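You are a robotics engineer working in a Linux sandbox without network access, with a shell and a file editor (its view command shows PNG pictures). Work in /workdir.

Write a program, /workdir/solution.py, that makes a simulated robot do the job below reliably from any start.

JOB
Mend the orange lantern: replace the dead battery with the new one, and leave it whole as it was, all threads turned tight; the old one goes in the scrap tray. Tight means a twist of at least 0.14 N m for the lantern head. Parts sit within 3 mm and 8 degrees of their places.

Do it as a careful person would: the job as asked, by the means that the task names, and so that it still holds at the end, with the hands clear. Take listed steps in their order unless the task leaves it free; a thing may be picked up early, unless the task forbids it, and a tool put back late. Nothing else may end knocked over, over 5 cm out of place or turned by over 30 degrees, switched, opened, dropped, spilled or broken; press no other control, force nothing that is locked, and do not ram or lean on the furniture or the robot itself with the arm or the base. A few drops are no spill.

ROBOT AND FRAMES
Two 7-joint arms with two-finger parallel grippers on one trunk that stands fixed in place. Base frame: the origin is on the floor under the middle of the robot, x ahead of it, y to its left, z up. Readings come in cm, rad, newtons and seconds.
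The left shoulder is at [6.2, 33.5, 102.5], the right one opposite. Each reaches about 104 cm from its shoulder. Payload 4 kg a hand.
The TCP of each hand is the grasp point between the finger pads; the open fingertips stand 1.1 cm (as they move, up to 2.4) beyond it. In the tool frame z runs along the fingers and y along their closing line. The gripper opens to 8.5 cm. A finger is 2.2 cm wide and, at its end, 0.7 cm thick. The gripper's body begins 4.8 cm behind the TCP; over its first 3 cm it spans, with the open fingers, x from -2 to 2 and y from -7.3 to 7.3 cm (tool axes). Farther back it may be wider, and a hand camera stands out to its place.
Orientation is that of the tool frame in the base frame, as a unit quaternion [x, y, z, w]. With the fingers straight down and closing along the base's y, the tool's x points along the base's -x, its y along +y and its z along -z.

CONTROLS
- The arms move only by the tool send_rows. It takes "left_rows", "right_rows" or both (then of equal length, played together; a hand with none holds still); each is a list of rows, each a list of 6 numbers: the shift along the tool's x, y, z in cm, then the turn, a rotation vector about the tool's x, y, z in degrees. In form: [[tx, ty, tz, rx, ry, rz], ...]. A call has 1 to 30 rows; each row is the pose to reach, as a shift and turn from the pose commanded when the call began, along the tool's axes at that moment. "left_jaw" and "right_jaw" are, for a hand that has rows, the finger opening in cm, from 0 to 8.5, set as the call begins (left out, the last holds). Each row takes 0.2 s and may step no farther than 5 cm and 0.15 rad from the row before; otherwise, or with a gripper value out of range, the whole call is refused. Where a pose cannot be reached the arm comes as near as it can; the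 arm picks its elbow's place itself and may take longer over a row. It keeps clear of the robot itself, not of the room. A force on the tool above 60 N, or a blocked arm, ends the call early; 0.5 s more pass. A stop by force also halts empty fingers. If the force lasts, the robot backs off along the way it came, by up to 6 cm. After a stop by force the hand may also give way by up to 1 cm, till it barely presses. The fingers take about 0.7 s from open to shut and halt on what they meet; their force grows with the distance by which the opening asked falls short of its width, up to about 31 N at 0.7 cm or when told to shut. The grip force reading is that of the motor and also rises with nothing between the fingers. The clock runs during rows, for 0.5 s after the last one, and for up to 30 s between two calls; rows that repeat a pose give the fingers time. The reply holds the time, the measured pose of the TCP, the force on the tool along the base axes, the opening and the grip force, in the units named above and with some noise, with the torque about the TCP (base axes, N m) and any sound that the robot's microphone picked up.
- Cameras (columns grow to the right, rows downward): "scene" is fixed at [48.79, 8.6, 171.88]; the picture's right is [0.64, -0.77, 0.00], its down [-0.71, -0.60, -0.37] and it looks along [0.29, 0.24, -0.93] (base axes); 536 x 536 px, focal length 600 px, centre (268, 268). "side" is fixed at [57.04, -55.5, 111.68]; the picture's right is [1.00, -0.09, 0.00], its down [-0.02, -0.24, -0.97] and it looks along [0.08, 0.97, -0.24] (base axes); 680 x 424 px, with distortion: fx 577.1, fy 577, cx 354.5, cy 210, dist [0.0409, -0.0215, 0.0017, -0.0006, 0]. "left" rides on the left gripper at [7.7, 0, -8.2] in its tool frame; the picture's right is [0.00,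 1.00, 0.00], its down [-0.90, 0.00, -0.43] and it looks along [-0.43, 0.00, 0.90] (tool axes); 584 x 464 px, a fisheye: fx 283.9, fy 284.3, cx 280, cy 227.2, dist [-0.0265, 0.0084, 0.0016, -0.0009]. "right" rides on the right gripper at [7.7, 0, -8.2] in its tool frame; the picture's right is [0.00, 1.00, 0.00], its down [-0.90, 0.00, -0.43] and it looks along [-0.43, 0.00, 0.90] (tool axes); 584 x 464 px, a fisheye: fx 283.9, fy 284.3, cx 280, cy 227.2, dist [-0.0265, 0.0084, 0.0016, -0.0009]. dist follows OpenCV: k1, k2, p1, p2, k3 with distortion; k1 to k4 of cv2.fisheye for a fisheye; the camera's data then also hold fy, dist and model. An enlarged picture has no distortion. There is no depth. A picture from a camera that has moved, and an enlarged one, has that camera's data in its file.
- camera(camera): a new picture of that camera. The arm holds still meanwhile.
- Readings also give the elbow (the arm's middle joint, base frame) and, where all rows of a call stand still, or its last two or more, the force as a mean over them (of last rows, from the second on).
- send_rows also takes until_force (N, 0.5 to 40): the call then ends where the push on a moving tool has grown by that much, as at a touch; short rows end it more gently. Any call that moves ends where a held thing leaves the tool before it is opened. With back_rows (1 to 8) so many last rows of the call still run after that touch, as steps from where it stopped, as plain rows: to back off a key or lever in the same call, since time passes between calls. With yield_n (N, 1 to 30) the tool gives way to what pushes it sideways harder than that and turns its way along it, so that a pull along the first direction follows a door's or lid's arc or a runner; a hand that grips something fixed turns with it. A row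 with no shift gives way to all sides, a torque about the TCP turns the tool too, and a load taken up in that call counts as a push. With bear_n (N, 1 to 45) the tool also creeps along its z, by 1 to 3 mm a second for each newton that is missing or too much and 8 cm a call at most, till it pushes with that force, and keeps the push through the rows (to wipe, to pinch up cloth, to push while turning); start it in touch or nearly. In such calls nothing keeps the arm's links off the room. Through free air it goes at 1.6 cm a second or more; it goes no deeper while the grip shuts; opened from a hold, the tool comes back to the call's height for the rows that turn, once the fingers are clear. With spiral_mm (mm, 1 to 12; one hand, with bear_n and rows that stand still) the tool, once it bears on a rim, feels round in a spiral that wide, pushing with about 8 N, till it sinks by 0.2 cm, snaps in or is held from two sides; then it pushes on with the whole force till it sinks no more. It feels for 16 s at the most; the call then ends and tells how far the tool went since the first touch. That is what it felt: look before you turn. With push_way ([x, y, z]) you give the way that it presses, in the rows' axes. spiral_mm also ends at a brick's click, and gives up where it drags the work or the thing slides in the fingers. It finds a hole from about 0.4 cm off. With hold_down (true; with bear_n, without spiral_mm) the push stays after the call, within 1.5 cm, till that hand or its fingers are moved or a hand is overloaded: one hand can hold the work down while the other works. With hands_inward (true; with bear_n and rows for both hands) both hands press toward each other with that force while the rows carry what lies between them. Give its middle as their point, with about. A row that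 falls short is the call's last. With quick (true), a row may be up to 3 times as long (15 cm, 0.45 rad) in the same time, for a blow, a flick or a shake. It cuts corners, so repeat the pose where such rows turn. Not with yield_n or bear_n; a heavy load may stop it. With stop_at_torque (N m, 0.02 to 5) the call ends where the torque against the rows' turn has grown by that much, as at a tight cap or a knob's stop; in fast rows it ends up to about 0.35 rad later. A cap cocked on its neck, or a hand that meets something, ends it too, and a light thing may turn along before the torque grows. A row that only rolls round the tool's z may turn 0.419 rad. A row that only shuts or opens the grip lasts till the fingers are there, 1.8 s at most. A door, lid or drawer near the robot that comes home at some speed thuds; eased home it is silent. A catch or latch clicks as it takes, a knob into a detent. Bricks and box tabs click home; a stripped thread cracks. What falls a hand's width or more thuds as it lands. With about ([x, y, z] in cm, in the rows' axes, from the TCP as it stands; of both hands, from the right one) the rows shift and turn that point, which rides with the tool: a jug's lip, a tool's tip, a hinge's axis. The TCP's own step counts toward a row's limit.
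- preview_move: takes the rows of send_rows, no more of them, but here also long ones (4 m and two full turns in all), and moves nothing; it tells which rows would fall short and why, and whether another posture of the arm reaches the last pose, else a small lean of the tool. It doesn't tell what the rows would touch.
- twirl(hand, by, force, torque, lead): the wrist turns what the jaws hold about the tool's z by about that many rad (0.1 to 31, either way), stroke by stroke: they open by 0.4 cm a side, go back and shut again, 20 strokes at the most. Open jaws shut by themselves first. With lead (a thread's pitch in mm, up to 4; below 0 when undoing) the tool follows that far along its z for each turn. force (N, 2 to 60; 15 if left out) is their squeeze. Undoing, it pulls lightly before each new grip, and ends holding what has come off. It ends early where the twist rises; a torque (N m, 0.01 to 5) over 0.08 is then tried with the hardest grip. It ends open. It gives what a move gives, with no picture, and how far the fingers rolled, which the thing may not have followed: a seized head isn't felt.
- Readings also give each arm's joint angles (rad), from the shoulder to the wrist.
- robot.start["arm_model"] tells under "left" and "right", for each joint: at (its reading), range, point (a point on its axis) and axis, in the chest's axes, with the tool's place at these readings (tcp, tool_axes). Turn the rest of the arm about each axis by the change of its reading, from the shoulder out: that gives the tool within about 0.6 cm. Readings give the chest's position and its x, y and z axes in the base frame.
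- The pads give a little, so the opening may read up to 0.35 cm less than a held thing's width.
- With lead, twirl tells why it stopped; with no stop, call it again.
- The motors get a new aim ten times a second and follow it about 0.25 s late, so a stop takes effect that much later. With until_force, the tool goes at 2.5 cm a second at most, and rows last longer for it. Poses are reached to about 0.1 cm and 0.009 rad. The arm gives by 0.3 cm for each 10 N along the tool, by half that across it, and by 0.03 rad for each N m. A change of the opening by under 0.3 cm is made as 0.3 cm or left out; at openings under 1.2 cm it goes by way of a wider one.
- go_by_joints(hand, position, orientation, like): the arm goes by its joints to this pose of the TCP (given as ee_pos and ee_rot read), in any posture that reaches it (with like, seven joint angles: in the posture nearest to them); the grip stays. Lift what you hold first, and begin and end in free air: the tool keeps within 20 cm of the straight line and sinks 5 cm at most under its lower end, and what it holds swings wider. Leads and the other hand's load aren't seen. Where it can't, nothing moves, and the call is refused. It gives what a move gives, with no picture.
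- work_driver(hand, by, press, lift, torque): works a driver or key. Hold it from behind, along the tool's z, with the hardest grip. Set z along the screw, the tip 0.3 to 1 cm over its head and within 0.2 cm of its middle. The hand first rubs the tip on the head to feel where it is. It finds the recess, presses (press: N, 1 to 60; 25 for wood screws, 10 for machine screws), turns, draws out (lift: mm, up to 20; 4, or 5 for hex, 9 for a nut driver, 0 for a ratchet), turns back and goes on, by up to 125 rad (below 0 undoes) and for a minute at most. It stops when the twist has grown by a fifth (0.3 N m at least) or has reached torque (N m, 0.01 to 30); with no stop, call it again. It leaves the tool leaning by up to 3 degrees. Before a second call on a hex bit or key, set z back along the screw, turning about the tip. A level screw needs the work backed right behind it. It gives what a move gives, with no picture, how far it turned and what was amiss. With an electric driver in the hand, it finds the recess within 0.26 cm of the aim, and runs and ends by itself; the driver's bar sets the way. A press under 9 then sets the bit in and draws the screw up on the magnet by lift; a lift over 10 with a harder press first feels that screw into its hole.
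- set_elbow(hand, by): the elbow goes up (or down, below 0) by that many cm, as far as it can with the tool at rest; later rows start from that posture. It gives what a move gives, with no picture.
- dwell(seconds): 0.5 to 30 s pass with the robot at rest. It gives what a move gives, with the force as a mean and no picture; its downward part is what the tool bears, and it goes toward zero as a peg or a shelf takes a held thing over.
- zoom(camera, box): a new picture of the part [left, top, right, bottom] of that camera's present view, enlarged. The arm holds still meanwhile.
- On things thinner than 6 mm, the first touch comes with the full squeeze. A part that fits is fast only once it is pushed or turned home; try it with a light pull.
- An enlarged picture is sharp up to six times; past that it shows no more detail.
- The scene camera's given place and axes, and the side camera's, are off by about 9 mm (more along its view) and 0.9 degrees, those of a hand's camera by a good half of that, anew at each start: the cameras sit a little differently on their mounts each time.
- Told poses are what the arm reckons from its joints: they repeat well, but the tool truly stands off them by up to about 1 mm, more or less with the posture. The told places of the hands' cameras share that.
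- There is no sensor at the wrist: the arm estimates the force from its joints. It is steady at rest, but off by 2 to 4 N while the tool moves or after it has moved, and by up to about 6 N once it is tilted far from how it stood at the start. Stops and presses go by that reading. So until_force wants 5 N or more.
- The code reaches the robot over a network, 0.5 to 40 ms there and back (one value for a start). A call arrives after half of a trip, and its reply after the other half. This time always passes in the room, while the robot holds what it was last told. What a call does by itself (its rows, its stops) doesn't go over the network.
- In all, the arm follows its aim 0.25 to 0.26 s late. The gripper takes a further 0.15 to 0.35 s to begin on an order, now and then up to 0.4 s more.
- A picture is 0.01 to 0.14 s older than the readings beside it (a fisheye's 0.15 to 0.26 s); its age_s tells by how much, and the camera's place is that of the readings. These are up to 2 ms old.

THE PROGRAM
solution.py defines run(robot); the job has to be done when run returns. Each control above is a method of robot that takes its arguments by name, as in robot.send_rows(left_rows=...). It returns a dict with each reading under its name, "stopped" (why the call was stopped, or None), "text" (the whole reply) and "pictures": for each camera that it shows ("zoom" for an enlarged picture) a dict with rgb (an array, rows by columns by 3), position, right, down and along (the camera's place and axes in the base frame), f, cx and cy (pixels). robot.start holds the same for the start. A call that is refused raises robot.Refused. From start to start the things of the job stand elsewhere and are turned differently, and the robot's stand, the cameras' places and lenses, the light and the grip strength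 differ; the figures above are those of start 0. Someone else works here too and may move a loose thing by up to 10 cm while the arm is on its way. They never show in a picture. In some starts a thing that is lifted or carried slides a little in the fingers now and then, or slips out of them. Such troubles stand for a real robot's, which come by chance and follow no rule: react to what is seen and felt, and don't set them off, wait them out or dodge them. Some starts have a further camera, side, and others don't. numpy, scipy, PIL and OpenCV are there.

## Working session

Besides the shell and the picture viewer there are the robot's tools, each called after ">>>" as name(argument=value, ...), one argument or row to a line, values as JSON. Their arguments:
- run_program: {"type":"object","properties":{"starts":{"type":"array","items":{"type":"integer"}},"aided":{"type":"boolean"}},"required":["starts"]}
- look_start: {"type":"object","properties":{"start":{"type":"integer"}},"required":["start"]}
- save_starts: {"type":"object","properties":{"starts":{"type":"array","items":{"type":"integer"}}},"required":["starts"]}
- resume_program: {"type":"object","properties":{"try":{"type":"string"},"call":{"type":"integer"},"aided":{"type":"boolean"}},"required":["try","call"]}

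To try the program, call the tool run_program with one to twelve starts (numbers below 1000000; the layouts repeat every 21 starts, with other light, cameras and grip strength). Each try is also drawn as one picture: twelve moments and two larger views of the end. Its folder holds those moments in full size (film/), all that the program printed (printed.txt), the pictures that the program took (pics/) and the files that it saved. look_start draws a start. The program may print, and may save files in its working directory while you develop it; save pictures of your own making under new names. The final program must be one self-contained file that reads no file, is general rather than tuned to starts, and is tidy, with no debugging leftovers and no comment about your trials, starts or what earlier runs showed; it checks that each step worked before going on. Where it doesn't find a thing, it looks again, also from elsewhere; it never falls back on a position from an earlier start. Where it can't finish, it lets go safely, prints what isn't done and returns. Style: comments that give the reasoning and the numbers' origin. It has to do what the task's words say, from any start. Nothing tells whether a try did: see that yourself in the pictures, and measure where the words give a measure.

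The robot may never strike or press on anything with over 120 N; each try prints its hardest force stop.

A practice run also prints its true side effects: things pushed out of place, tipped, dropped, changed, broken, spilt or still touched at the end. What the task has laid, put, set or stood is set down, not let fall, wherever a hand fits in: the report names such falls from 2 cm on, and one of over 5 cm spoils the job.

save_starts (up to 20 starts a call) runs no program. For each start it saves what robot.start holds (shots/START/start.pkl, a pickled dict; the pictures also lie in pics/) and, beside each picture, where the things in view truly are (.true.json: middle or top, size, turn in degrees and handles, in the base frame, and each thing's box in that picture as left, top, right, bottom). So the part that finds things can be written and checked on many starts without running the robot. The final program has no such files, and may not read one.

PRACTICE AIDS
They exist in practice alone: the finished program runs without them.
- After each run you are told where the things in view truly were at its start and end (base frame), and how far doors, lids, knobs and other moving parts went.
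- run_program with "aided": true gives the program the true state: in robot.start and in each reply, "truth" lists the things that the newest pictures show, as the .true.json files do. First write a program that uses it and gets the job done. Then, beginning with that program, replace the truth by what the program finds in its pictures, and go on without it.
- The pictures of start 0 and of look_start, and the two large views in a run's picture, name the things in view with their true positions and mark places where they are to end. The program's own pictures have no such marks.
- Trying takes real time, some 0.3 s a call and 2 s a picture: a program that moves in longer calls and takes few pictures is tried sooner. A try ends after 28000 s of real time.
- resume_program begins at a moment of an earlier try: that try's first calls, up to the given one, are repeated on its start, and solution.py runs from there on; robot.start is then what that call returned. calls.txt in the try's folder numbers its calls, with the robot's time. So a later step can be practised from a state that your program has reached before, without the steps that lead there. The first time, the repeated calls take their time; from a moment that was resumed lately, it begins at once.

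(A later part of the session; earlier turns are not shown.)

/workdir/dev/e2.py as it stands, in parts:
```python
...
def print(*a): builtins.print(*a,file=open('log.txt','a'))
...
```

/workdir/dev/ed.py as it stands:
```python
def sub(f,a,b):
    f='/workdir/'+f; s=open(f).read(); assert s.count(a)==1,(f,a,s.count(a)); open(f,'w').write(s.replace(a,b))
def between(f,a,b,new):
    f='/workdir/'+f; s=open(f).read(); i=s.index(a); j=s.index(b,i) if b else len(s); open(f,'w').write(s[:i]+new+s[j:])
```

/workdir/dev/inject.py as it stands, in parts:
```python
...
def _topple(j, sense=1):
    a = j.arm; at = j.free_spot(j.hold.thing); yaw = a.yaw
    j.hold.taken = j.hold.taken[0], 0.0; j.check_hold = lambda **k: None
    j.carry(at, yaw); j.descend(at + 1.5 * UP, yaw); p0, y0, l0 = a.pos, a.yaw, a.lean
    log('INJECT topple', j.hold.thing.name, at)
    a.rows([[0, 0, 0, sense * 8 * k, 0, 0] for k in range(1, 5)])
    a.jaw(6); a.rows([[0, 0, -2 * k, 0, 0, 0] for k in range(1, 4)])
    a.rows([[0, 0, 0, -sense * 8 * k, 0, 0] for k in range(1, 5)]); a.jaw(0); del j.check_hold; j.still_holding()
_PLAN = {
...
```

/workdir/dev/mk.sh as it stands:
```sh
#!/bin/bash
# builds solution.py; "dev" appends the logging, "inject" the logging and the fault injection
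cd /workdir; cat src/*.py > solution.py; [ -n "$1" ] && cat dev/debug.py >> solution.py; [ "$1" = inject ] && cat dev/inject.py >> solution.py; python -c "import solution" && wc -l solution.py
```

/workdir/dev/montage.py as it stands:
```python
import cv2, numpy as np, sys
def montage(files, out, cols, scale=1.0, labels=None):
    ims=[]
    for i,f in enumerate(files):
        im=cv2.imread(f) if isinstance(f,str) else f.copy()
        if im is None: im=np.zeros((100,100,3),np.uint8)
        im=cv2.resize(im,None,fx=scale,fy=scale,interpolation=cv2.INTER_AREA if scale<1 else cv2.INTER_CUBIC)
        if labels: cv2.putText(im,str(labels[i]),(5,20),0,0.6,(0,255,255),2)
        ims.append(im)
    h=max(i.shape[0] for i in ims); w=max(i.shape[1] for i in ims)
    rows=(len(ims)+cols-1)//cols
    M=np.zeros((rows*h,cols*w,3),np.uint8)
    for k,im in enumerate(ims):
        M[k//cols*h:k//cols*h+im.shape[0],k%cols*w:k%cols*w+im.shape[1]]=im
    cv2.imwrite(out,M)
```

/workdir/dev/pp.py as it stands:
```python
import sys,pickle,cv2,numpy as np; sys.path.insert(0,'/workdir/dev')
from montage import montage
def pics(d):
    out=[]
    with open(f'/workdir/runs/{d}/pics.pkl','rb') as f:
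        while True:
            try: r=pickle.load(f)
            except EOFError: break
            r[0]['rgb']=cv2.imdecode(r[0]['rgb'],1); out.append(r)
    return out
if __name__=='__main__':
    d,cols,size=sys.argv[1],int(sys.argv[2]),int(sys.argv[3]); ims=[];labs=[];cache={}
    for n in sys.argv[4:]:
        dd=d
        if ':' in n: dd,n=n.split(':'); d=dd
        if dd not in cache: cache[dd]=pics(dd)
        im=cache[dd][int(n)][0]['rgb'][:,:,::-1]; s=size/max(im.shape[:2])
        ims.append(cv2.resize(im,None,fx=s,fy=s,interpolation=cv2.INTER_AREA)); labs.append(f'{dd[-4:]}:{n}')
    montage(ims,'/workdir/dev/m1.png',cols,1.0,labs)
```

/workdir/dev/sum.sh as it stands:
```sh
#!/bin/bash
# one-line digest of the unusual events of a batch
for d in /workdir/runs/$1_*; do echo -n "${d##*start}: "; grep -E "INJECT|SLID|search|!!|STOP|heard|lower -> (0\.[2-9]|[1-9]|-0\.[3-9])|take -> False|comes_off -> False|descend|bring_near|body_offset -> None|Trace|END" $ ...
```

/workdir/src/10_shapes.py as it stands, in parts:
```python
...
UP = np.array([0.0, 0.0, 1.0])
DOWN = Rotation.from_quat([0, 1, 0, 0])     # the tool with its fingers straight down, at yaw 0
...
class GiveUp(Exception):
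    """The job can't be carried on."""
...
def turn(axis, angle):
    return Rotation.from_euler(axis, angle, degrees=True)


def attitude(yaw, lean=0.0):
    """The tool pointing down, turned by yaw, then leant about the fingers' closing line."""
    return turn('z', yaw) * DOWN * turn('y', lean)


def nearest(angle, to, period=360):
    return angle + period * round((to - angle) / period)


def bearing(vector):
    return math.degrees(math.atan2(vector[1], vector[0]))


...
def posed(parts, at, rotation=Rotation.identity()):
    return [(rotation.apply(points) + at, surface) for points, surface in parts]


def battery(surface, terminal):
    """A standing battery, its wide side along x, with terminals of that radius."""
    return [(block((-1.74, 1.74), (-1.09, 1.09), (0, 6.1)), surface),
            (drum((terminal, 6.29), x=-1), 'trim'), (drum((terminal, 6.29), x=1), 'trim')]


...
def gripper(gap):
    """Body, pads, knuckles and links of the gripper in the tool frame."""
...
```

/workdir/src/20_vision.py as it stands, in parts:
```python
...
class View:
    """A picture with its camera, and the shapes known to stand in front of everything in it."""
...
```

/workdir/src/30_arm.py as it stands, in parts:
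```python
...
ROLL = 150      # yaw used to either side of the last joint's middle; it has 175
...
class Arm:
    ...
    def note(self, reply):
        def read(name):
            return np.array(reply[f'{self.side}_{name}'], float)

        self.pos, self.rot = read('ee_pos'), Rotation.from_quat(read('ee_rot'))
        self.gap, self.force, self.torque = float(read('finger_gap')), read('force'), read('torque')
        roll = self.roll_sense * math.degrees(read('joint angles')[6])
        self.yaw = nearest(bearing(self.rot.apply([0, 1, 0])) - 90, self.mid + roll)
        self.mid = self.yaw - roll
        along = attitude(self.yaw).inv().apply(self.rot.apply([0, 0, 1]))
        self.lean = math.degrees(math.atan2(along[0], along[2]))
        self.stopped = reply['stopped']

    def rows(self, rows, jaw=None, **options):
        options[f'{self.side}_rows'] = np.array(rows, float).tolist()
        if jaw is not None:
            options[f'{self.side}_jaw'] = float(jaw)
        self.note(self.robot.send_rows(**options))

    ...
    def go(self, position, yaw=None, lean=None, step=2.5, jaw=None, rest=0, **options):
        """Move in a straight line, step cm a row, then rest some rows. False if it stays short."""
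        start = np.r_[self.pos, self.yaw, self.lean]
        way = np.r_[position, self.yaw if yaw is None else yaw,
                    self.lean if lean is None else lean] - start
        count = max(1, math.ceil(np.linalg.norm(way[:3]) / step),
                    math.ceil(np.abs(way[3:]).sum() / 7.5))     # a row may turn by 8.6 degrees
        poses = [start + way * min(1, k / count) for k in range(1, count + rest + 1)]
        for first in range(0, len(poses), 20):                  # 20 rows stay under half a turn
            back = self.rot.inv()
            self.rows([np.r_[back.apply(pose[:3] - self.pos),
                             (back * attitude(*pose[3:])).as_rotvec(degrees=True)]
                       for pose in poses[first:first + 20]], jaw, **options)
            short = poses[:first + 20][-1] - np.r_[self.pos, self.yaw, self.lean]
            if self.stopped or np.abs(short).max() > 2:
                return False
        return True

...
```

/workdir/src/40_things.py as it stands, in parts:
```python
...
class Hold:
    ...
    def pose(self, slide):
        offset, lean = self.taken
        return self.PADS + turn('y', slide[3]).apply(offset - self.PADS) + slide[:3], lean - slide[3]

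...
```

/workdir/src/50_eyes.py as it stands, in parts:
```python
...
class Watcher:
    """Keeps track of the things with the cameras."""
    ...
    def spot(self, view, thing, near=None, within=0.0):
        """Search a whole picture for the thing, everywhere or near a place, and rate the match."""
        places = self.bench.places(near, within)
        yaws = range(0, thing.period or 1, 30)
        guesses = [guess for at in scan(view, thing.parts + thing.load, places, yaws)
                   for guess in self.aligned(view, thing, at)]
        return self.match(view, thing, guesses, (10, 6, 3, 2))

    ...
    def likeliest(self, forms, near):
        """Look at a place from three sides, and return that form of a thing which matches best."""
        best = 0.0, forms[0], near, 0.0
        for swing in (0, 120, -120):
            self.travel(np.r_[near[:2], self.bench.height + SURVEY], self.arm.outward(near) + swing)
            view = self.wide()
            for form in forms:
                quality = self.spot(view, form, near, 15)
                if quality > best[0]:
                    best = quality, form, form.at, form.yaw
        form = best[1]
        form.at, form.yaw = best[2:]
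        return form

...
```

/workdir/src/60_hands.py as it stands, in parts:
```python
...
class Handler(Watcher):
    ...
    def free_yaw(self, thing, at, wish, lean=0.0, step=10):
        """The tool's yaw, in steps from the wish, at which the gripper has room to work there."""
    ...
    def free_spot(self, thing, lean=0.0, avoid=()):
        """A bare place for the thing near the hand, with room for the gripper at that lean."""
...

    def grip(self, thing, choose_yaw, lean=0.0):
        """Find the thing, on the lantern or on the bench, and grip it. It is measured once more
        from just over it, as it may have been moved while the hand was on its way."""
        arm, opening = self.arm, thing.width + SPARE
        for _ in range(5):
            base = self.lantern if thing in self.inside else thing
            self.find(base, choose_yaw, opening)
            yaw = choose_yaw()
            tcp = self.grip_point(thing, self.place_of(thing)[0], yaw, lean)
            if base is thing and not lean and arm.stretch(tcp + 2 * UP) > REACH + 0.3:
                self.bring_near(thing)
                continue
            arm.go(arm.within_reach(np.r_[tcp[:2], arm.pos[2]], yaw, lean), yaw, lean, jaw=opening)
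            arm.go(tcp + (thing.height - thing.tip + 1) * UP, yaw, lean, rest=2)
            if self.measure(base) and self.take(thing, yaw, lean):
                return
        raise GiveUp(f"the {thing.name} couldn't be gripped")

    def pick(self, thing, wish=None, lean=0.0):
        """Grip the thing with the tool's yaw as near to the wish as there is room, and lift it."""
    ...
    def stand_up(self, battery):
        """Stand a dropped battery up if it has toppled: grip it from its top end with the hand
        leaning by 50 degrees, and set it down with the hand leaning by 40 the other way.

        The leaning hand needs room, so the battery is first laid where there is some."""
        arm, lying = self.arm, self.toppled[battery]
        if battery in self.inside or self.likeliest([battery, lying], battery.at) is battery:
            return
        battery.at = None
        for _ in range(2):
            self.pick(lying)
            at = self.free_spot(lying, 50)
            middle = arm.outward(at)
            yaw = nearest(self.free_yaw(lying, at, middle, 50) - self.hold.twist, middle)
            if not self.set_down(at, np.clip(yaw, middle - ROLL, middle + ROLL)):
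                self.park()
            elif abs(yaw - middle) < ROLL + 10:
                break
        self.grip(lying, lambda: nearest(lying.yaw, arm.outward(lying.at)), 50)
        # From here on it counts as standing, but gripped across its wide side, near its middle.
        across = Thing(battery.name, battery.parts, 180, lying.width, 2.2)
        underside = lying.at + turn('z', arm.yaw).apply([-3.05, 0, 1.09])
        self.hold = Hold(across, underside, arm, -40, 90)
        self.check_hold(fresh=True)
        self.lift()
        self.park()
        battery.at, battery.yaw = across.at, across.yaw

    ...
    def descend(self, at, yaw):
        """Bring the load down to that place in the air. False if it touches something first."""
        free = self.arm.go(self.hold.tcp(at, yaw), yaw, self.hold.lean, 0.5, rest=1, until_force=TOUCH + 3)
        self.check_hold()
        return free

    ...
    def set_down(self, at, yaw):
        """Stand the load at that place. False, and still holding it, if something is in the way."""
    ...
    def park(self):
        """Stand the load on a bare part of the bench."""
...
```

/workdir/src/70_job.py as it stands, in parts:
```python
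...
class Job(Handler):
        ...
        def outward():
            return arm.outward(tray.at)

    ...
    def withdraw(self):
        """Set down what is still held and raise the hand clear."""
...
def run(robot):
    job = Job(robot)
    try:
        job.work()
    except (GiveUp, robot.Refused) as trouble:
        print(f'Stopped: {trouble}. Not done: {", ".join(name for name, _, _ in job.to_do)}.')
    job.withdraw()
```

```bash
cd /workdir; echo 217; grep -n -B8 -A12 "isn't to be seen" runs/028_start217/log.txt | head -50 | cut -c1-170; echo 215; sed -n '/INJECT/,$p' runs/028_start215/log.txt | cut -c1-150 | tail -n +14 | head -50; echo 213;  sed -n '/INJECT/,$p' runs/028_start213/log.txt | cut -c1-220 | head -12; grep -h -B3 "feel_in" runs/028_*/log.txt | grep "hold\|feel" | cut -c1-120
```

```text
217
60- 142.2 c75    grip cap with . 0.00
61- 142.2 c75     find lantern . 6.60
62- 146.0 c78      match lantern 2 q=0.82 [62.29 33.6  74.01] yaw 0.0 [ 0.07 -0.11  0.01]  err[0.01 0.1 ] tyaw -116.0 pic 21
63- 148.0 c81     match lantern 2 q=0.84 [62.25 33.62 74.01] yaw 0.0 [ 0.1  -0.12  0.05]  err[0.05 0.08] tyaw -116.0 pic 22
64- 148.0 c81     take cap with -179.50 0.00
65- 155.4 c86      hold ref [-0.02  0.04 -0.01 -0.31] 0.86 gap 4.79 T[-0.05  0.06  0.03] pic 23
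66- 155.4 c86     take -> True gap 4.79 [-0.    0.    2.65]
67- 155.4 c86    lift
68: 158.8 c89      !! check_hold Lost the cap with light, reflector and lens isn't to be seen in the fingers
69: 158.8 c89     !! lift Lost the cap with light, reflector and lens isn't to be seen in the fingers
70: 158.8 c89    !! pick Lost the cap with light, reflector and lens isn't to be seen in the fingers
71: 158.8 c89   !! take_stack_off Lost the cap with light, reflector and lens isn't to be seen in the fingers
72- 158.8 c89  recover cap with
73- 158.8 c89   put_down_here
74- 160.2 c90    let_go cap with
75- 163.0 c92   locate cap with
76- 164.1 c94    match lantern 1 q=0.82 [62.23 33.58 74.01] yaw 0.0 [ 0.04 -0.07 -0.09]  err[0.07 0.12] tyaw -116.0 pic 25
77- 164.1 c94    match lantern 1 q=0.43 [62.23 33.58 74.01] yaw 5.2 [-0.01  0.    0.14]  err[0.07 0.12] tyaw -116.0 pic 25
78- 164.1 c94    match lantern 1 q=0.42 [62.22 33.58 74.01] yaw 0.0 [ 0.38 -0.09  1.83]  err[0.08 0.12] tyaw -116.0 pic 25
79- 164.1 c94    match lantern 1 q=0.82 [62.23 33.58 74.01] yaw 0.0 [ 0.04 -0.07 -0.09]  err[0.07 0.12] tyaw -116.0 pic 25
80- 164.1 c94  take_stack_off
81- 164.1 c94   pick cap with
82- 164.1 c94    grip cap with . 0.00
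83- 164.1 c94     find lantern . 6.60
215
 216.8 c137   match lantern 1 q=0.92 [62.48 30.24 74.03] yaw -68.9   err[-0.08  0.06] tyaw -69.0 pic 40
 216.8 c137 stand_up dead bat
 216.8 c137  likeliest . [71.61 40.4  74.03]
 219.9 c140   match dead bat 9 q=0.37 [62.8  33.63 74.03] yaw 17.0   err[ 1.2  15.77] tyaw -11.0 pic 41
 219.9 c140   match dead bat 18 q=0.00 None yaw 0.0   pic 41
 225.4 c142   match dead bat 9 q=0.00 [62.8  33.63 74.03] yaw 17.0   err[ 1.2  15.77] tyaw -11.0 pic 42
 225.4 c142   match dead bat 18 q=0.89 [64.04 49.38 74.03] yaw 78.1   err[-0.04  0.02] tyaw -11.0 pic 42
 234.7 c145   match dead bat 9 q=0.40 [64.28 47.75 74.03] yaw 68.4   err[-0.28  1.65] tyaw -11.0 pic 43
 234.7 c145   match dead bat 6 q=0.75 [64.09 49.32 74.03] yaw 78.4   err[-0.09  0.08] tyaw -11.0 pic 43
 234.7 c145  pick dead bat
 234.7 c145   grip dead bat . 0.00
 234.7 c145    find dead bat . 5.30
 242.4 c148     match dead bat 7 q=0.50 [64.02 49.36 74.03] yaw 78.5   err[-0.02  0.04] tyaw -11.0 pic 44
 245.3 c151    match dead bat 7 q=0.62 [64.03 49.24 74.03] yaw 78.5   err[-0.03  0.16] tyaw -11.0 pic 45
 245.3 c151    take dead bat -101.54 0.00
 252.4 c157     hold ref [ 0.11  0.06 -0.07  1.59] 0.74 gap 3.47 T[-0.02  0.15 -2.03] pic 46
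 252.4 c157    take -> True gap 3.47 [0.03 0.   2.59]
 252.4 c157   lift
 255.5 c160    hold same gap 3.47 T[ 0.01  0.1  -2.08] pic 47
 255.5 c162  free_spot -> [72.   44.   74.03]
 255.5 c162  set_down [72.   44.   74.03] -320.53
 255.5 c162   carry [72.   44.   74.03] -320.53
 263.2 c165    hold same gap 3.47 T[-0.22 -0.05 -2.02] pic 50
 267.1 c167    hold same gap 3.47 T[-0.18 -0.14 -2.01] pic 51
 269.4 c168   lower -> -0.00
 269.4 c168   let_go dead bat
 271.6 c170  grip dead bat . 50
 271.6 c170   find dead bat . 5.30
 278.0 c173    match dead bat 7 q=0.64 [71.85 43.91 74.03] yaw -141.1   err[-0.05 -0.01] tyaw 129.0 pic 52
 285.3 c176   match dead bat 7 q=0.80 [71.87 43.9  74.03] yaw -140.6   err[-0.07  0.  ] tyaw 129.0 pic 53
 285.3 c176   take dead bat -141.14 50
 287.6 c177    let_go dead bat
 289.4 c179   take -> False
 289.4 c179   find dead bat . 5.30
 292.4 c181    match dead bat 7 q=0.66 [71.88 43.91 74.03] yaw -141.0   err[-0.08 -0.01] tyaw 129.0 pic 54
 296.9 c184   match dead bat 7 q=0.82 [71.84 43.9  74.03] yaw -141.1   err[-0.04 -0.  ] tyaw 129.0 pic 55
 296.9 c184   take dead bat -141.04 50
 299.2 c185    let_go dead bat
 301.0 c187   take -> False
 301.0 c187   find dead bat . 5.30
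 304.1 c189    match dead bat 7 q=0.63 [71.88 43.92 74.03] yaw -141.1   err[-0.08 -0.02] tyaw 129.0 pic 56
 308.7 c192   match dead bat 7 q=0.82 [71.85 43.91 74.03] yaw -141.1   err[-0.05 -0.01] tyaw 129.0 pic 57
 308.7 c192   take dead bat -141.07 50
 310.9 c193    let_go dead bat
 312.8 c195   take -> False
 312.8 c195   find dead bat . 5.30
 315.9 c197    match dead bat 7 q=0.62 [71.87 43.89 74.03] yaw -141.1   err[-0.07  0.01] tyaw 129.0 pic 58
 320.4 c200   match dead bat 7 q=0.75 [71.84 43.91 74.03] yaw -141.1   err[-0.04 -0.01] tyaw 129.0 pic 59
 320.4 c200   take dead bat -141.06 50
 322.6 c201    let_go dead bat
213
 224.6 c142    INJECT topple new battery [73.   23.   74.01]
 226.1 c143      EXTRA ['left hand out of reach, approached as far as the arm can: row 2 (row 2: joint 4 at its end (1 is at the shoulder); short by 0.1 cm and 0.105 rad)']
 228.2 c145      EXTRA ['left hand out of reach, approached as far as the arm can: row 1 (row 1: joint 4 at its end (1 is at the shoulder); short by 1.1 cm and 0.0 rad)']
 231.9 c147    !! pick Lost the new battery has slipped from the fingers
 231.9 c147   !! put_on Lost the new battery has slipped from the fingers
 231.9 c147  !! put_battery_in Lost the new battery has slipped from the fingers
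 231.9 c147 recover new batt
 231.9 c147  put_down_here
 231.9 c147   let_go new batt
 233.3 c148    !! let_go Refused row 1 steps farther than a row can; nothing moved
 233.3 c148   !! put_down_here Refused row 1 steps farther than a row can; nothing moved
 233.3 c148  !! recover Refused row 1 steps farther than a row can; nothing moved
 354.0 c230     hold same gap 2.2 T[-0.01  0.17  0.02] pic 74
 358.4 c235    feel_in [68.87 36.44 75.21] -87.21 0.70
 364.4 c237    feel_in -> -0.02
 389.6 c258     hold same gap 4.8 T[-0.01  0.13  0.08] pic 83
 391.5 c261    feel_in [68.91 36.52 79.81] -196.87 0.70
 394.6 c263     hold same gap 4.8 T[-0.05  0.04  0.09] pic 85
 394.6 c263    feel_in -> 0.00
 419.8 c285    hold same gap 5.68 T[-0.09  0.14  0.1 ] pic 93
 420.6 c287   feel_in [68.84 36.55 79.46] -36.75 0.20
 444.8 c292    hold same gap 5.68 T[-0.09  0.16  0.05] pic 96
 444.8 c293    hold same gap 5.68 T[-0.09  0.16  0.05] pic 97
 444.8 c293   feel_in -> -0.03
 366.9 c244     hold same gap 2.2 T[0.04 0.01 0.07] pic 76
 367.8 c246    feel_in [ 67.01 -21.99  75.15] 226.96 0.70
 373.8 c248    feel_in -> 0.01
 401.4 c270     hold same gap 4.76 T[ 0.07 -0.04  0.1 ] pic 85
 403.4 c273    feel_in [ 67.06 -22.    79.75] 190.15 0.70
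 406.5 c275     hold same gap 4.76 T[ 0.01 -0.01  0.11] pic 87
 406.5 c275    feel_in -> 0.04
 431.9 c297    hold same gap 5.68 T[-0.03  0.    0.03] pic 95
 432.7 c299   feel_in [ 67.01 -22.04  79.4 ] 330.16 0.20
 440.1 c302    hold same gap 5.68 T[-0.07  0.05  0.09] pic 97
 440.1 c302   feel_in -> -0.01
 284.0 c184     hold same gap 2.21 T[-0.01  0.09 -0.04] pic 61
 284.8 c186    feel_in [64.82 37.87 75.22] -102.94 0.70
 290.4 c188    feel_in -> 0.03
 313.5 c209     hold same gap 4.75 T[-0.06  0.02  0.03] pic 70
 315.4 c212    feel_in [64.8  37.87 79.82] -175.23 0.70
 318.4 c214     hold same gap 4.75 T[-0.06  0.    0.1 ] pic 72
 318.4 c214    feel_in -> -0.02
 343.7 c236    hold same gap 5.64 T[-0.14  0.14 -0.02] pic 80
 350.1 c243   feel_in [64.82 37.9  79.47] -35.22 0.20
 357.4 c246    hold same gap 5.64 T[-0.1   0.14  0.04] pic 82
 357.4 c246   feel_in -> -0.03
```

```bash
cd /workdir; python dev/pp.py 028_start217 4 440 23 24 028_start215:51 52 53 54 55 48; sed -n '176,179p' runs/028_start215/calls.txt | cut -c1-400; sed -n '86,90p' runs/028_start217/calls.txt | cut -c1-300; ls runs/028_start215
```

```text
176 285.3 s zoom
177 287.6 s send_rows
178 288.3 s send_rows
179 289.4 s send_rows
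86 155.4 s zoom
87 156.9 s send_rows
88 158.8 s send_rows
89 158.8 s zoom
90 160.2 s send_rows
calls.txt
film
film.png
log.txt
pics
pics.pkl
printed.txt
solution.py
```

View /workdir/dev/m1.png

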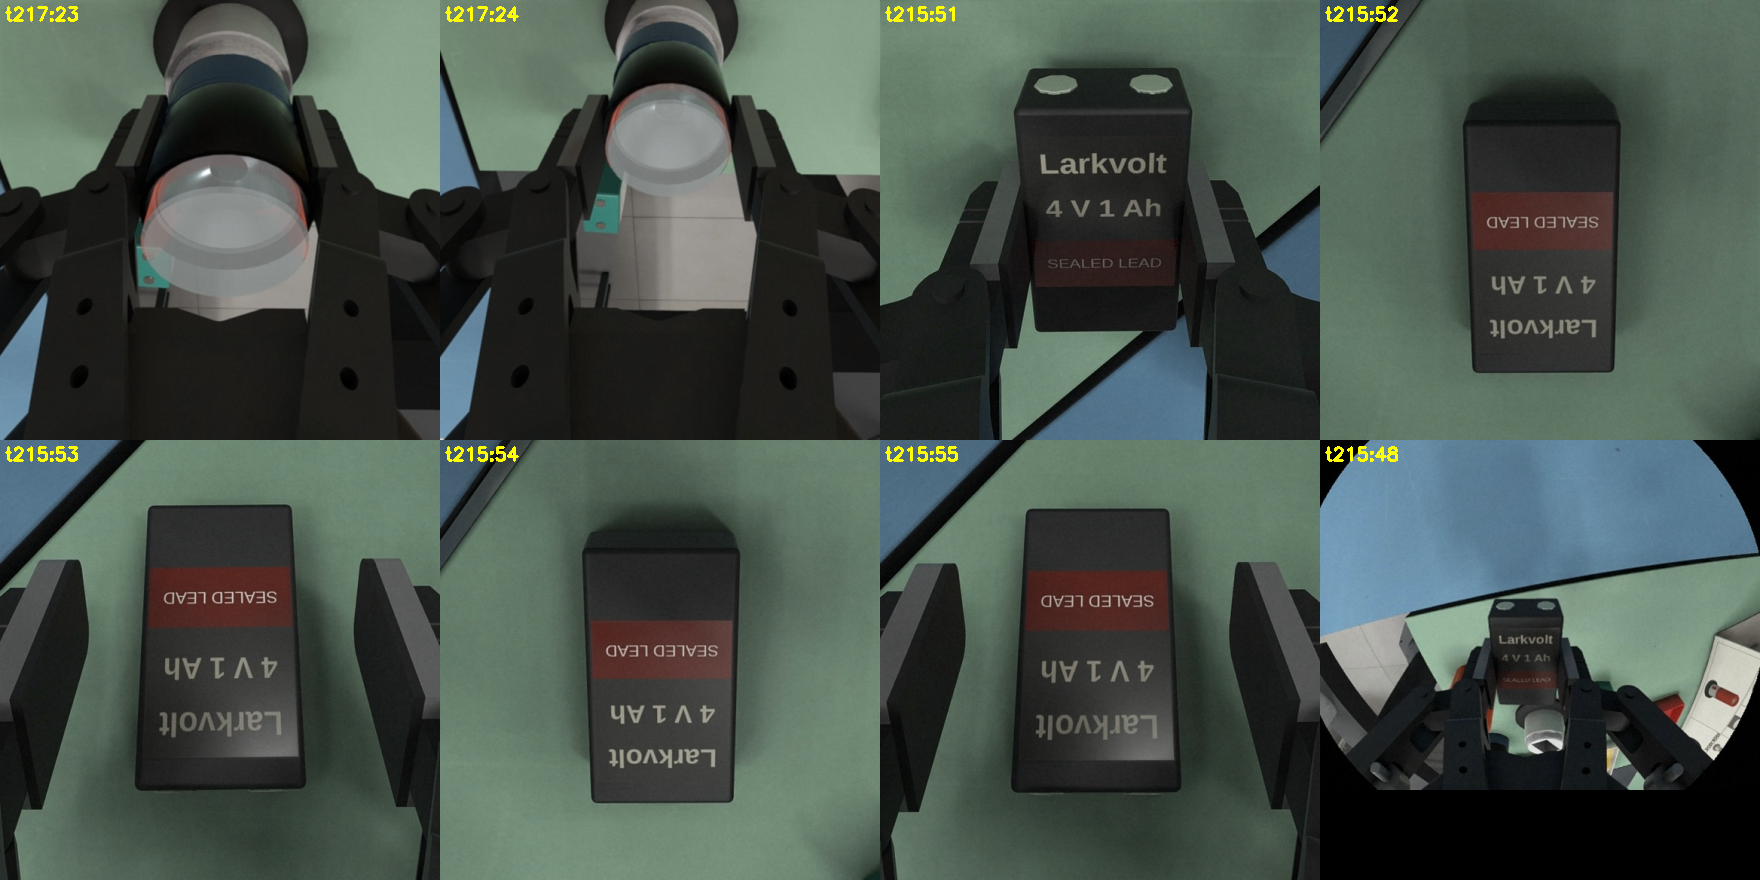

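```bash
cd /workdir; python - <<'EOF'
import sys; sys.path.insert(0,'dev')
from ed import *
between('src/10_shapes.py','def attitude','def nearest','''def attitude(yaw, lean=0.0, bank=0.0):
    """The tool pointing down, turned by yaw, then leant about the fingers' closing line. That line
    is level unless a move has fallen short and left it banked."""
    return turn('z', yaw) * turn('x', bank) * DOWN * turn('y', lean)


''')
sub('src/30_arm.py','''        self.yaw = nearest(bearing(self.rot.apply([0, 1, 0])) - 90, self.mid + roll)
        self.mid = self.yaw - roll
        along = attitude(self.yaw).inv().apply(self.rot.apply([0, 0, 1]))
''','''        closing = self.rot.apply([0, 1, 0])
        self.yaw = nearest(bearing(closing) - 90, self.mid + roll)
        self.mid, self.bank = self.yaw - roll, math.degrees(math.asin(closing[2]))
        along = attitude(self.yaw, 0, self.bank).inv().apply(self.rot.apply([0, 0, 1]))
''')
sub('src/30_arm.py','''        start = np.r_[self.pos, self.yaw, self.lean]
        way = np.r_[position, self.yaw if yaw is None else yaw,
                    self.lean if lean is None else lean] - start
''','''        start = self.pose()
        way = np.r_[position, self.yaw if yaw is None else yaw,
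                    self.lean if lean is None else lean, 0] - start
''')
sub('src/30_arm.py','''            short = poses[:first + 20][-1] - np.r_[self.pos, self.yaw, self.lean]
            if self.stopped or np.abs(short).max() > 2:
''','''            if self.stopped or np.abs(poses[:first + 20][-1] - self.pose()).max() > 2:
''')
sub('src/30_arm.py','''    def rows(self, rows''','''    def pose(self):
        return np.r_[self.pos, self.yaw, self.lean, self.bank]

    def rows(self, rows''')
between('src/60_hands.py','''        battery.at = None
        for _ in range(2):''','''        # From here on it counts''','''        battery.at, tried = None, []
        while self.hold is None:
            if len(tried) == 4:
                raise GiveUp(f"the toppled {battery.name} couldn't be stood up")
            self.pick(lying)
            at = self.free_spot(lying, 50, tried)
            middle = arm.outward(at)
            yaw = nearest(self.free_yaw(lying, at, middle, 50) - self.hold.twist, middle)
            tried.append(at)
            if not self.set_down(at, np.clip(yaw, middle - ROLL, middle + ROLL)):
                self.park()
            elif abs(yaw - middle) < ROLL + 10:     # else the wrist couldn't turn it far enough
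                with contextlib.suppress(GiveUp):
                    self.grip(lying, lambda: nearest(lying.yaw, middle), 50, tries=1)
''')
sub('src/60_hands.py',"def grip(self, thing, choose_yaw, lean=0.0):","def grip(self, thing, choose_yaw, lean=0.0, tries=5):")
sub('src/60_hands.py','''        for _ in range(5):
            base =''','''        for _ in range(tries):
            base =''')
sub('src/70_job.py','''    job.withdraw()
''','''    with contextlib.suppress(robot.Refused):
        job.withdraw()
''')
EOF
cat > dev/t22.py <<'EOF'
exec(open('/workdir/dev/lib.py').read())
from pp import pics
from multiprocessing import Pool
def one(d):
    P=pics(d.split('/')[-1]); out=[]
    for n,(p,arm,mount,gain,T) in enumerate(P[:14]):
        if p.get('model')!='fisheye' or not mount.any() or 'new battery' not in T: continue
        w=Watcher(None); v=View(p,gain,mount,posed(gripper(arm[2]),arm[0],arm[1])); c=np.r_[T['new battery']['centre'][:2],74]
        out.append((round(w.spot(v,w.new,c,15),2),round(w.spot(v,w.toppled[w.new],c,15),2),round(w.spot(v,w.toppled[w.dead],c,15),2)))
    return d[-12:],np.array(out).tolist()
with Pool(4) as p:
    for r in p.imap(one,sorted(glob.glob('/workdir/runs/02[34]*'))): print(*r)
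EOF
python dev/t22.py
```

```text
23_start1004 [[0.69, 0.0, 0.0]]
023_start200 [[0.71, 0.0, 0.0]]
023_start201 [[0.43, 0.44, 0.0]]
023_start202 [[0.87, 0.0, 0.0]]
023_start203 [[0.88, 0.0, 0.0]]
023_start204 [[0.82, 0.0, 0.0]]
023_start205 [[0.71, 0.0, 0.0]]
023_start206 [[0.7, 0.0, 0.0]]
023_start207 [[0.54, 0.0, 0.0]]
023_start208 [[0.51, 0.0, 0.0]]
023_start210 [[0.75, 0.0, 0.0]]
023_start211 [[0.72, 0.0, 0.0]]
024_start212 [[0.68, 0.0, 0.0]]
024_start213 [[0.7, 0.0, 0.0]]
024_start214 [[0.81, 0.0, 0.0]]
024_start215 [[0.37, 0.0, 0.0]]
024_start216 [[0.59, 0.56, 0.0]]
024_start217 [[0.63, 0.0, 0.0]]
024_start218 [[0.73, 0.0, 0.0]]
024_start219 [[0.79, 0.0, 0.0]]
024_start220 [[0.91, 0.0, 0.0]]
024_start221 [[0.7, 0.0, 0.0]]
024_start222 [[0.41, 0.0, 0.0]]
024_start223 [[0.58, 0.0, 0.0]]
```

```bash
cd /workdir; python - <<'EOF'
import sys; sys.path.insert(0,'dev')
from ed import *
sub('src/50_eyes.py','''        """Look at a place from three sides, and return that form of a thing which matches best."""
        best = 0.0, forms[0], near, 0.0
''','''        """Look at a place from three sides, and return that form of a thing which matches best.
        A wrong form may get up to 0.55, so the first stays the answer unless one gets more."""
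        best = 0.6, forms[0], near, 0.0
''')
sub('dev/inject.py',"at = j.free_spot(j.hold.thing)","globals()['FAR'] = 62; at = j.free_spot(j.hold.thing); globals()['FAR'] = 69.5")
sub('dev/inject.py',"a.rows([[0, 0, 0, -sense * 8 * k, 0, 0] for k in range(1, 5)]); ","")
sub('dev/inject.py',"j.descend(at + 1.5 * UP, yaw)","j.descend(at + 1.0 * UP, yaw)")
EOF
dev/mk.sh inject
```

```text
1609 solution.py
```

>>> run_program(
  starts=[213,215,217,221],
  aided=true,
)

```text
start 213: the program ran to its end; ended at 521 s after 342 calls; force stops 0; side effects: none; picture: runs/029_start213/film.png
truly, at the start (base frame, cm): lantern body middle [68.8, 33.3, 76.9], turned -158.0 degrees; new battery middle [71.4, 23.7, 77.1], turned -112.0 degrees; reflector cup middle [68.8, 33.3, 83.3], turned -158.0 degrees; thick lens middle [68.8, 33.3, 85.0], turned -158.0 degrees; lantern head middle [68.8, 33.3, 82.5], turned -158.0 degrees; scrap tray inside top [86.2, 21.0, 74.4], turned -90.0 degrees; card holder middle [47.0, 86.2, 74.9], turned 0.0 degrees
truly, at the end (base frame, cm): lantern body middle [69.7, 33.5, 76.9], turned -170.0 degrees; new battery middle [69.7, 33.5, 78.3], turned -170.0 degrees; contact cap middle [69.7, 33.5, 80.9], turned -173.0 degrees; light puck middle [69.7, 33.5, 82.6], turned -172.0 degrees; reflector cup middle [69.7, 33.4, 83.3], turned -173.0 degrees; thick lens middle [69.8, 33.3, 85.0], turned -174.0 degrees; lantern head middle [69.7, 33.5, 82.5], turned -63.0 degrees; dead battery middle [85.1, 21.1, 77.5], turned 171.0 degrees; scrap tray inside top [86.2, 21.0, 74.4], turned -90.0 degrees; scrap tray middle [86.2, 21.0, 75.5], turned -90.0 degrees; duster middle [68.8, 8.0, 75.6], its own corners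 [[60.3, 17.1, 74.6], [58.4, -1.1, 74.5], [79.4, -1.0, 74.5], [79.6, 17.1, 74.5]], 54% lying open; rag dish middle [69.0, 8.0, 75.1], turned -90.0 degrees; lantern leaflet middle [107.0, 30.8, 87.3], turned -87.0 degrees
Looking again: the new battery has slipped from the fingers.

start 215: the program ran to its end; ended at 597 s after 414 calls; force stops 0; side effects: none; picture: runs/029_start215/film.png
truly, at the start (base frame, cm): lantern body middle [62.1, 30.5, 76.9], turned -71.0 degrees; new battery middle [70.7, 33.7, 77.1], turned -110.0 degrees; reflector cup middle [62.1, 30.5, 83.3], turned -71.0 degrees; thick lens middle [62.1, 30.5, 85.0], turned -71.0 degrees; lantern head middle [62.1, 30.5, 82.5], turned -71.0 degrees; scrap tray inside top [81.2, 21.0, 74.4], turned -90.0 degrees; duster middle [63.8, 8.0, 75.6], its own corners [[55.3, 17.1, 74.6], [53.4, -1.1, 74.5], [74.4, -1.0, 74.5], [74.6, 17.1, 74.5]], 54% lying open; rag dish middle [64.0, 8.0, 75.1], turned -90.0 degrees
truly, at the end (base frame, cm): lantern body middle [62.9, 30.2, 76.9], turned -76.0 degrees; new battery middle [62.9, 30.2, 78.3], turned 104.0 degrees; contact cap middle [62.8, 30.2, 80.9], turned -77.0 degrees; light puck middle [62.8, 30.1, 82.6], turned -77.0 degrees; reflector cup middle [62.8, 30.2, 83.3], turned -77.0 degrees; thick lens middle [62.8, 30.2, 85.0], turned -77.0 degrees; lantern head middle [62.9, 30.2, 82.5], turned 48.0 degrees; dead battery middle [80.3, 21.1, 77.5], turned 171.0 degrees; scrap tray inside top [81.2, 21.0, 74.4], turned -90.0 degrees; scrap tray middle [81.2, 21.0, 75.5], turned -90.0 degrees; duster middle [63.8, 8.0, 75.6], its own corners [[55.3, 17.1, 74.6], [53.4, -1.1, 74.5], [74.4, -1.0, 74.5], [74.6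, 17.1, 74.5]], 54% lying open; rag dish middle [64.0, 8.0, 75.1], turned -90.0 degrees; lantern leaflet middle [101.4, 17.3, 87.3], turned -87.0 degrees
Looking again: the dead battery has slipped from the fingers.
Looking again: the dead battery has slipped from the fingers.

start 217: the program ran to its end; ended at 485 s after 320 calls; force stops 0; side effects: none; picture: runs/029_start217/film.png
truly, at the start (base frame, cm): lantern body middle [62.0, 33.9, 76.9], turned -118.0 degrees; new battery middle [52.2, 37.8, 77.1], turned 175.0 degrees; reflector cup middle [62.0, 33.9, 83.3], turned -118.0 degrees; thick lens middle [62.0, 33.9, 85.0], turned -118.0 degrees; lantern head middle [62.0, 33.9, 82.5], turned -118.0 degrees; scrap tray inside top [81.2, 21.0, 74.4], turned -90.0 degrees; duster middle [63.8, 8.0, 75.6], its own corners [[55.3, 17.1, 74.6], [53.4, -1.1, 74.5], [74.4, -1.0, 74.5], [74.6, 17.1, 74.5]], 54% lying open; rag dish middle [64.0, 8.0, 75.1], turned -90.0 degrees
truly, at the end (base frame, cm): lantern body middle [62.7, 34.0, 76.9], turned -133.0 degrees; new battery middle [62.7, 33.9, 78.3], turned -133.0 degrees; contact cap middle [62.7, 34.0, 80.9], turned -134.0 degrees; light puck middle [62.6, 33.9, 82.6], turned -133.0 degrees; reflector cup middle [62.7, 33.9, 83.3], turned -134.0 degrees; thick lens middle [62.7, 34.0, 85.0], turned -134.0 degrees; lantern head middle [62.7, 34.0, 82.5], turned -109.0 degrees; dead battery middle [80.2, 21.0, 77.5], turned 171.0 degrees; scrap tray inside top [81.2, 21.0, 74.4], turned -90.0 degrees; scrap tray middle [81.2, 21.0, 75.5], turned -90.0 degrees; duster middle [63.8, 8.0, 75.6], its own corners [[55.3, 17.1, 74.6], [53.4, -1.1, 74.5], [74.4, -1.0, 74.5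], [74.6, 17.1, 74.5]], 54% lying open; rag dish middle [64.0, 8.0, 75.1], turned -90.0 degrees; lantern leaflet middle [101.0, 34.5, 87.3], turned -87.0 degrees
Looking again: the new battery has slipped from the fingers.

start 221: the program ran to its end; ended at 288 s after 188 calls; force stops 0; side effects: none; picture: runs/029_start221/film.png
truly, at the start (base frame, cm): lantern body middle [74.7, 28.4, 76.9], turned -97.0 degrees; new battery middle [62.0, 27.2, 77.1], turned 127.0 degrees; reflector cup middle [74.7, 28.4, 83.3], turned -97.0 degrees; thick lens middle [74.7, 28.4, 85.0], turned -97.0 degrees; lantern head middle [74.7, 28.4, 82.5], turned -97.0 degrees; scrap tray inside top [86.2, 21.0, 74.4], turned -90.0 degrees
truly, at the end (base frame, cm): lantern body middle [75.4, 28.6, 76.9], turned -85.0 degrees; new battery middle [66.0, 24.7, 75.7], turned 12.0 degrees; contact cap middle [61.0, 44.9, 75.1], turned -25.0 degrees; reflector cup middle [61.0, 44.9, 77.5], turned -25.0 degrees; thick lens middle [61.0, 44.9, 79.2], turned -25.0 degrees; lantern head middle [70.0, 39.0, 77.6], turned -112.0 degrees; dead battery middle [85.2, 21.2, 77.5], turned -8.0 degrees; scrap tray inside top [86.2, 21.0, 74.4], turned -90.0 degrees; duster middle [68.8, 8.0, 75.6], its own corners [[60.3, 17.1, 74.6], [58.4, -1.1, 74.5], [79.4, -1.0, 74.5], [79.6, 17.1, 74.5]], 54% lying open; rag dish middle [69.0, 8.0, 75.1], turned -90.0 degrees; scrap tray middle [86.2, 21.0, 75.5], turned -90.0 degrees; lantern leaflet middle [105.8, 38.0, 87.3], turned -85.0 degrees
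Looking again: the new battery has slipped from the fingers.
Stopped: the new battery isn't to be found on the bench. Not done: putting the new battery in, putting the stack back, screwing the head on tight.
```

```bash
cd /workdir; dev/sum.sh 029 1100; sed -n '/INJECT/,$p' runs/029_start215/log.txt | grep -n -B14 -A14 "Lost" | sed -n '20,75p' | cut -c1-160; sed -n '/INJECT/,$p' runs/029_start221/log.txt | grep match | cut -c1-160 | sed -n 5,12p; python dev/pp.py 029_start221 3 560 56 57 58 59 60 61
```

```text
213: 132 SL [ 0.1 0.03 -0.11 0.34] 0.79 T[-0.01 -0.04 0.06] pic 16|228 INJECT topple new battery [66. 20. 73.99]|235 !! pick Lost the new battery has slipped from the fingers|235 !! put_on Lost the new battery has slipped from the fingers|235 !! put_battery_in Lost the new battery has slipped from the fingers|358 lower -> 0.33|375 SL [ 0.02 0.1 -0.08 -0.08] 0.64 T[-0.12 0.01 0.07] pic 79|520 END 0|

215: 129 SL [-0.04 -0. -0.04 0.19] 0.81 T[-0.05 0.07 -0.06] pic 16|200 INJECT topple dead battery [63. 42. 74.01]|206 !! pick Lost the dead battery has slipped from the fingers|206 !! scrap Lost the dead battery has slipped from the fingers|279 STOP the held thing left the tool; the commanded p|279 !! check_hold Lost the dead battery has slipped from the fingers|279 !! lift Lost the dead battery has slipped from the fingers|279 !! stand_up Lost the dead battery has slipped from the fingers|597 END 0|

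217: 127 SL [-0.13 -0.07 -0.29 -0.14] 0.79 T[ 0.07 0.04 -0.01] pic 16|231 INJECT topple new battery [55. 42. 73.95]|236 !! pick Lost the new battery has slipped from the fingers|236 !! put_on Lost the new battery has slipped from the fingers|236 !! put_battery_in Lost the new battery has slipped from the fingers|292 lower -> 4.35|485 END 0|

221: 137 SL [ 0.07 0.04 -0. 0.06] 0.82 T[-0.06 -0.08 0.04] pic 16|244 INJECT topple new battery [62. 27. 73.98]|250 !! pick Lost the new battery has slipped from the fingers|250 !! put_on Lost the new battery has slipped from the fingers|250 !! put_battery_in Lost the new battery has slipped from the fingers|278 search new batt|283 search new batt|284 search new batt|286 !! find GiveUp the new battery isn't to be found on the bench|286 !! grip GiveUp the new battery isn't to be found on the bench|286 !! pick GiveUp the new battery isn't to be found on the bench|286 !! put_on GiveUp the new battery isn't to be found on the bench|286 !! put_battery_in GiveUp the new battery isn't to be found on the bench|288 END 3|

37- 256.6 c161    hold same gap 3.47 T[-0.02  0.03 -2.02] pic 51
38- 258.8 c162   lower -> 0.02
39- 258.8 c162   let_go dead bat
40- 261.0 c164  grip dead bat . 50
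41- 261.0 c164   find dead bat . 5.30
42- 262.7 c166    match dead bat 7 q=0.64 [68.11 43.98 74.01] yaw -140.1   err[-0.01  0.02] tyaw -50.0 pic 52
43- 267.4 c169   match dead bat 7 q=0.81 [68.12 44.06 74.01] yaw -140.1   err[-0.02 -0.06] tyaw -50.0 pic 53
44- 267.4 c169   take dead bat -140.15 50
45- 276.9 c177    hold ref [ 0.05  0.03 -0.08 -4.19] 0.80 gap 3.47 T[ 0.    0.01 -2.01] pic 54
46- 276.9 c177   take -> True gap 3.47 [-1.22  0.    2.67]
47- 276.9 c178  hold ref [-0.1   0.03  0.08  2.47] 0.79 gap 3.47 T[-2.34 -1.94 -3.1 ] pic 55
48- 276.9 c178  lift
49- 279.2 c180     STOP stopped in row 5 (left hand): the held thing left the tool; the commanded pose is now the measured one
50: 279.2 c180    !! check_hold Lost the dead battery has slipped from the fingers
51: 279.2 c180   !! lift Lost the dead battery has slipped from the fingers
52: 279.2 c180  !! stand_up Lost the dead battery has slipped from the fingers
53- 279.2 c180 recover dead bat
54- 279.2 c180  put_down_here
55- 279.2 c180   let_go dead bat
56- 282.0 c182   find scrap tr .
57- 286.3 c185    match scrap tr 4 q=0.96 [81.28 20.92 74.01] yaw -90.1   err[-0.08  0.08] tyaw -90.0 pic 56
58- 286.3 c186  in_tray -> False
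59- 286.3 c186  locate dead bat
60- 288.8 c188   match lantern 1 q=0.70 [62.5  30.24 74.01] yaw -70.0 [ 0.02 -0.02 -0.17]  err[-0.1   0.06] tyaw -70.0 pic 58
61- 288.8 c188   match lantern 1 q=0.95 [62.5  30.24 74.01] yaw -70.0   err[-0.1   0.06] tyaw -70.0 pic 58
62- 288.8 c188   match lantern 1 q=0.47 [62.5  30.24 74.01] yaw -70.0 [ 0.09 -0.04  4.6 ]  err[-0.1   0.06] tyaw -70.0 pic 58
63- 288.8 c188   match lantern 1 q=0.95 [62.5  30.24 74.01] yaw -70.0   err[-0.1   0.06] tyaw -70.0 pic 58
64- 288.8 c188 stand_up dead bat
65- 288.8 c188  likeliest . [67.13 43.26 74.01]
66- 291.9 c191   match dead bat 9 q=0.00 [67.13 43.26 74.01] yaw -142.2   err[2.77 0.34] tyaw -89.0 pic 59
 258.9 c169   match new batt 6 q=0.58 [65.63 25.71 73.98] yaw -60.2   err[ 0.37 -1.01] tyaw 12.0 pic 48
 258.9 c169   match new batt 0 q=0.00 None yaw 0.0   pic 48
 264.0 c171   match new batt 9 q=0.00 [65.63 25.71 73.98] yaw -60.2   err[ 0.37 -1.01] tyaw 12.0 pic 49
 264.0 c171   match new batt 6 q=0.00 None yaw 0.0   pic 49
 272.8 c174   match new batt 9 q=0.00 [65.63 25.71 73.98] yaw -60.2   err[ 0.37 -1.01] tyaw 12.0 pic 50
 272.8 c174   match new batt 12 q=0.00 None yaw 0.0   pic 50
 278.5 c176      match new batt 4 q=0.00 [59.45 25.02 73.98] yaw 0.0   err[ 6.55 -0.32] tyaw 12.0 pic 51
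 278.5 c177       match new batt 3 q=0.00 [59.45 25.02 73.98] yaw 0.0   err[ 6.55 -0.32] tyaw 12.0 pic 52Traceback (most recent call last):
  File "/workdir/dev/pp.py", line 17, in <module>
    im=cache[dd][int(n)][0]['rgb'][:,:,::-1]; s=size/max(im.shape[:2])
       ~~~~~~~~~^^^^^^^^
IndexError: list index out of range
```

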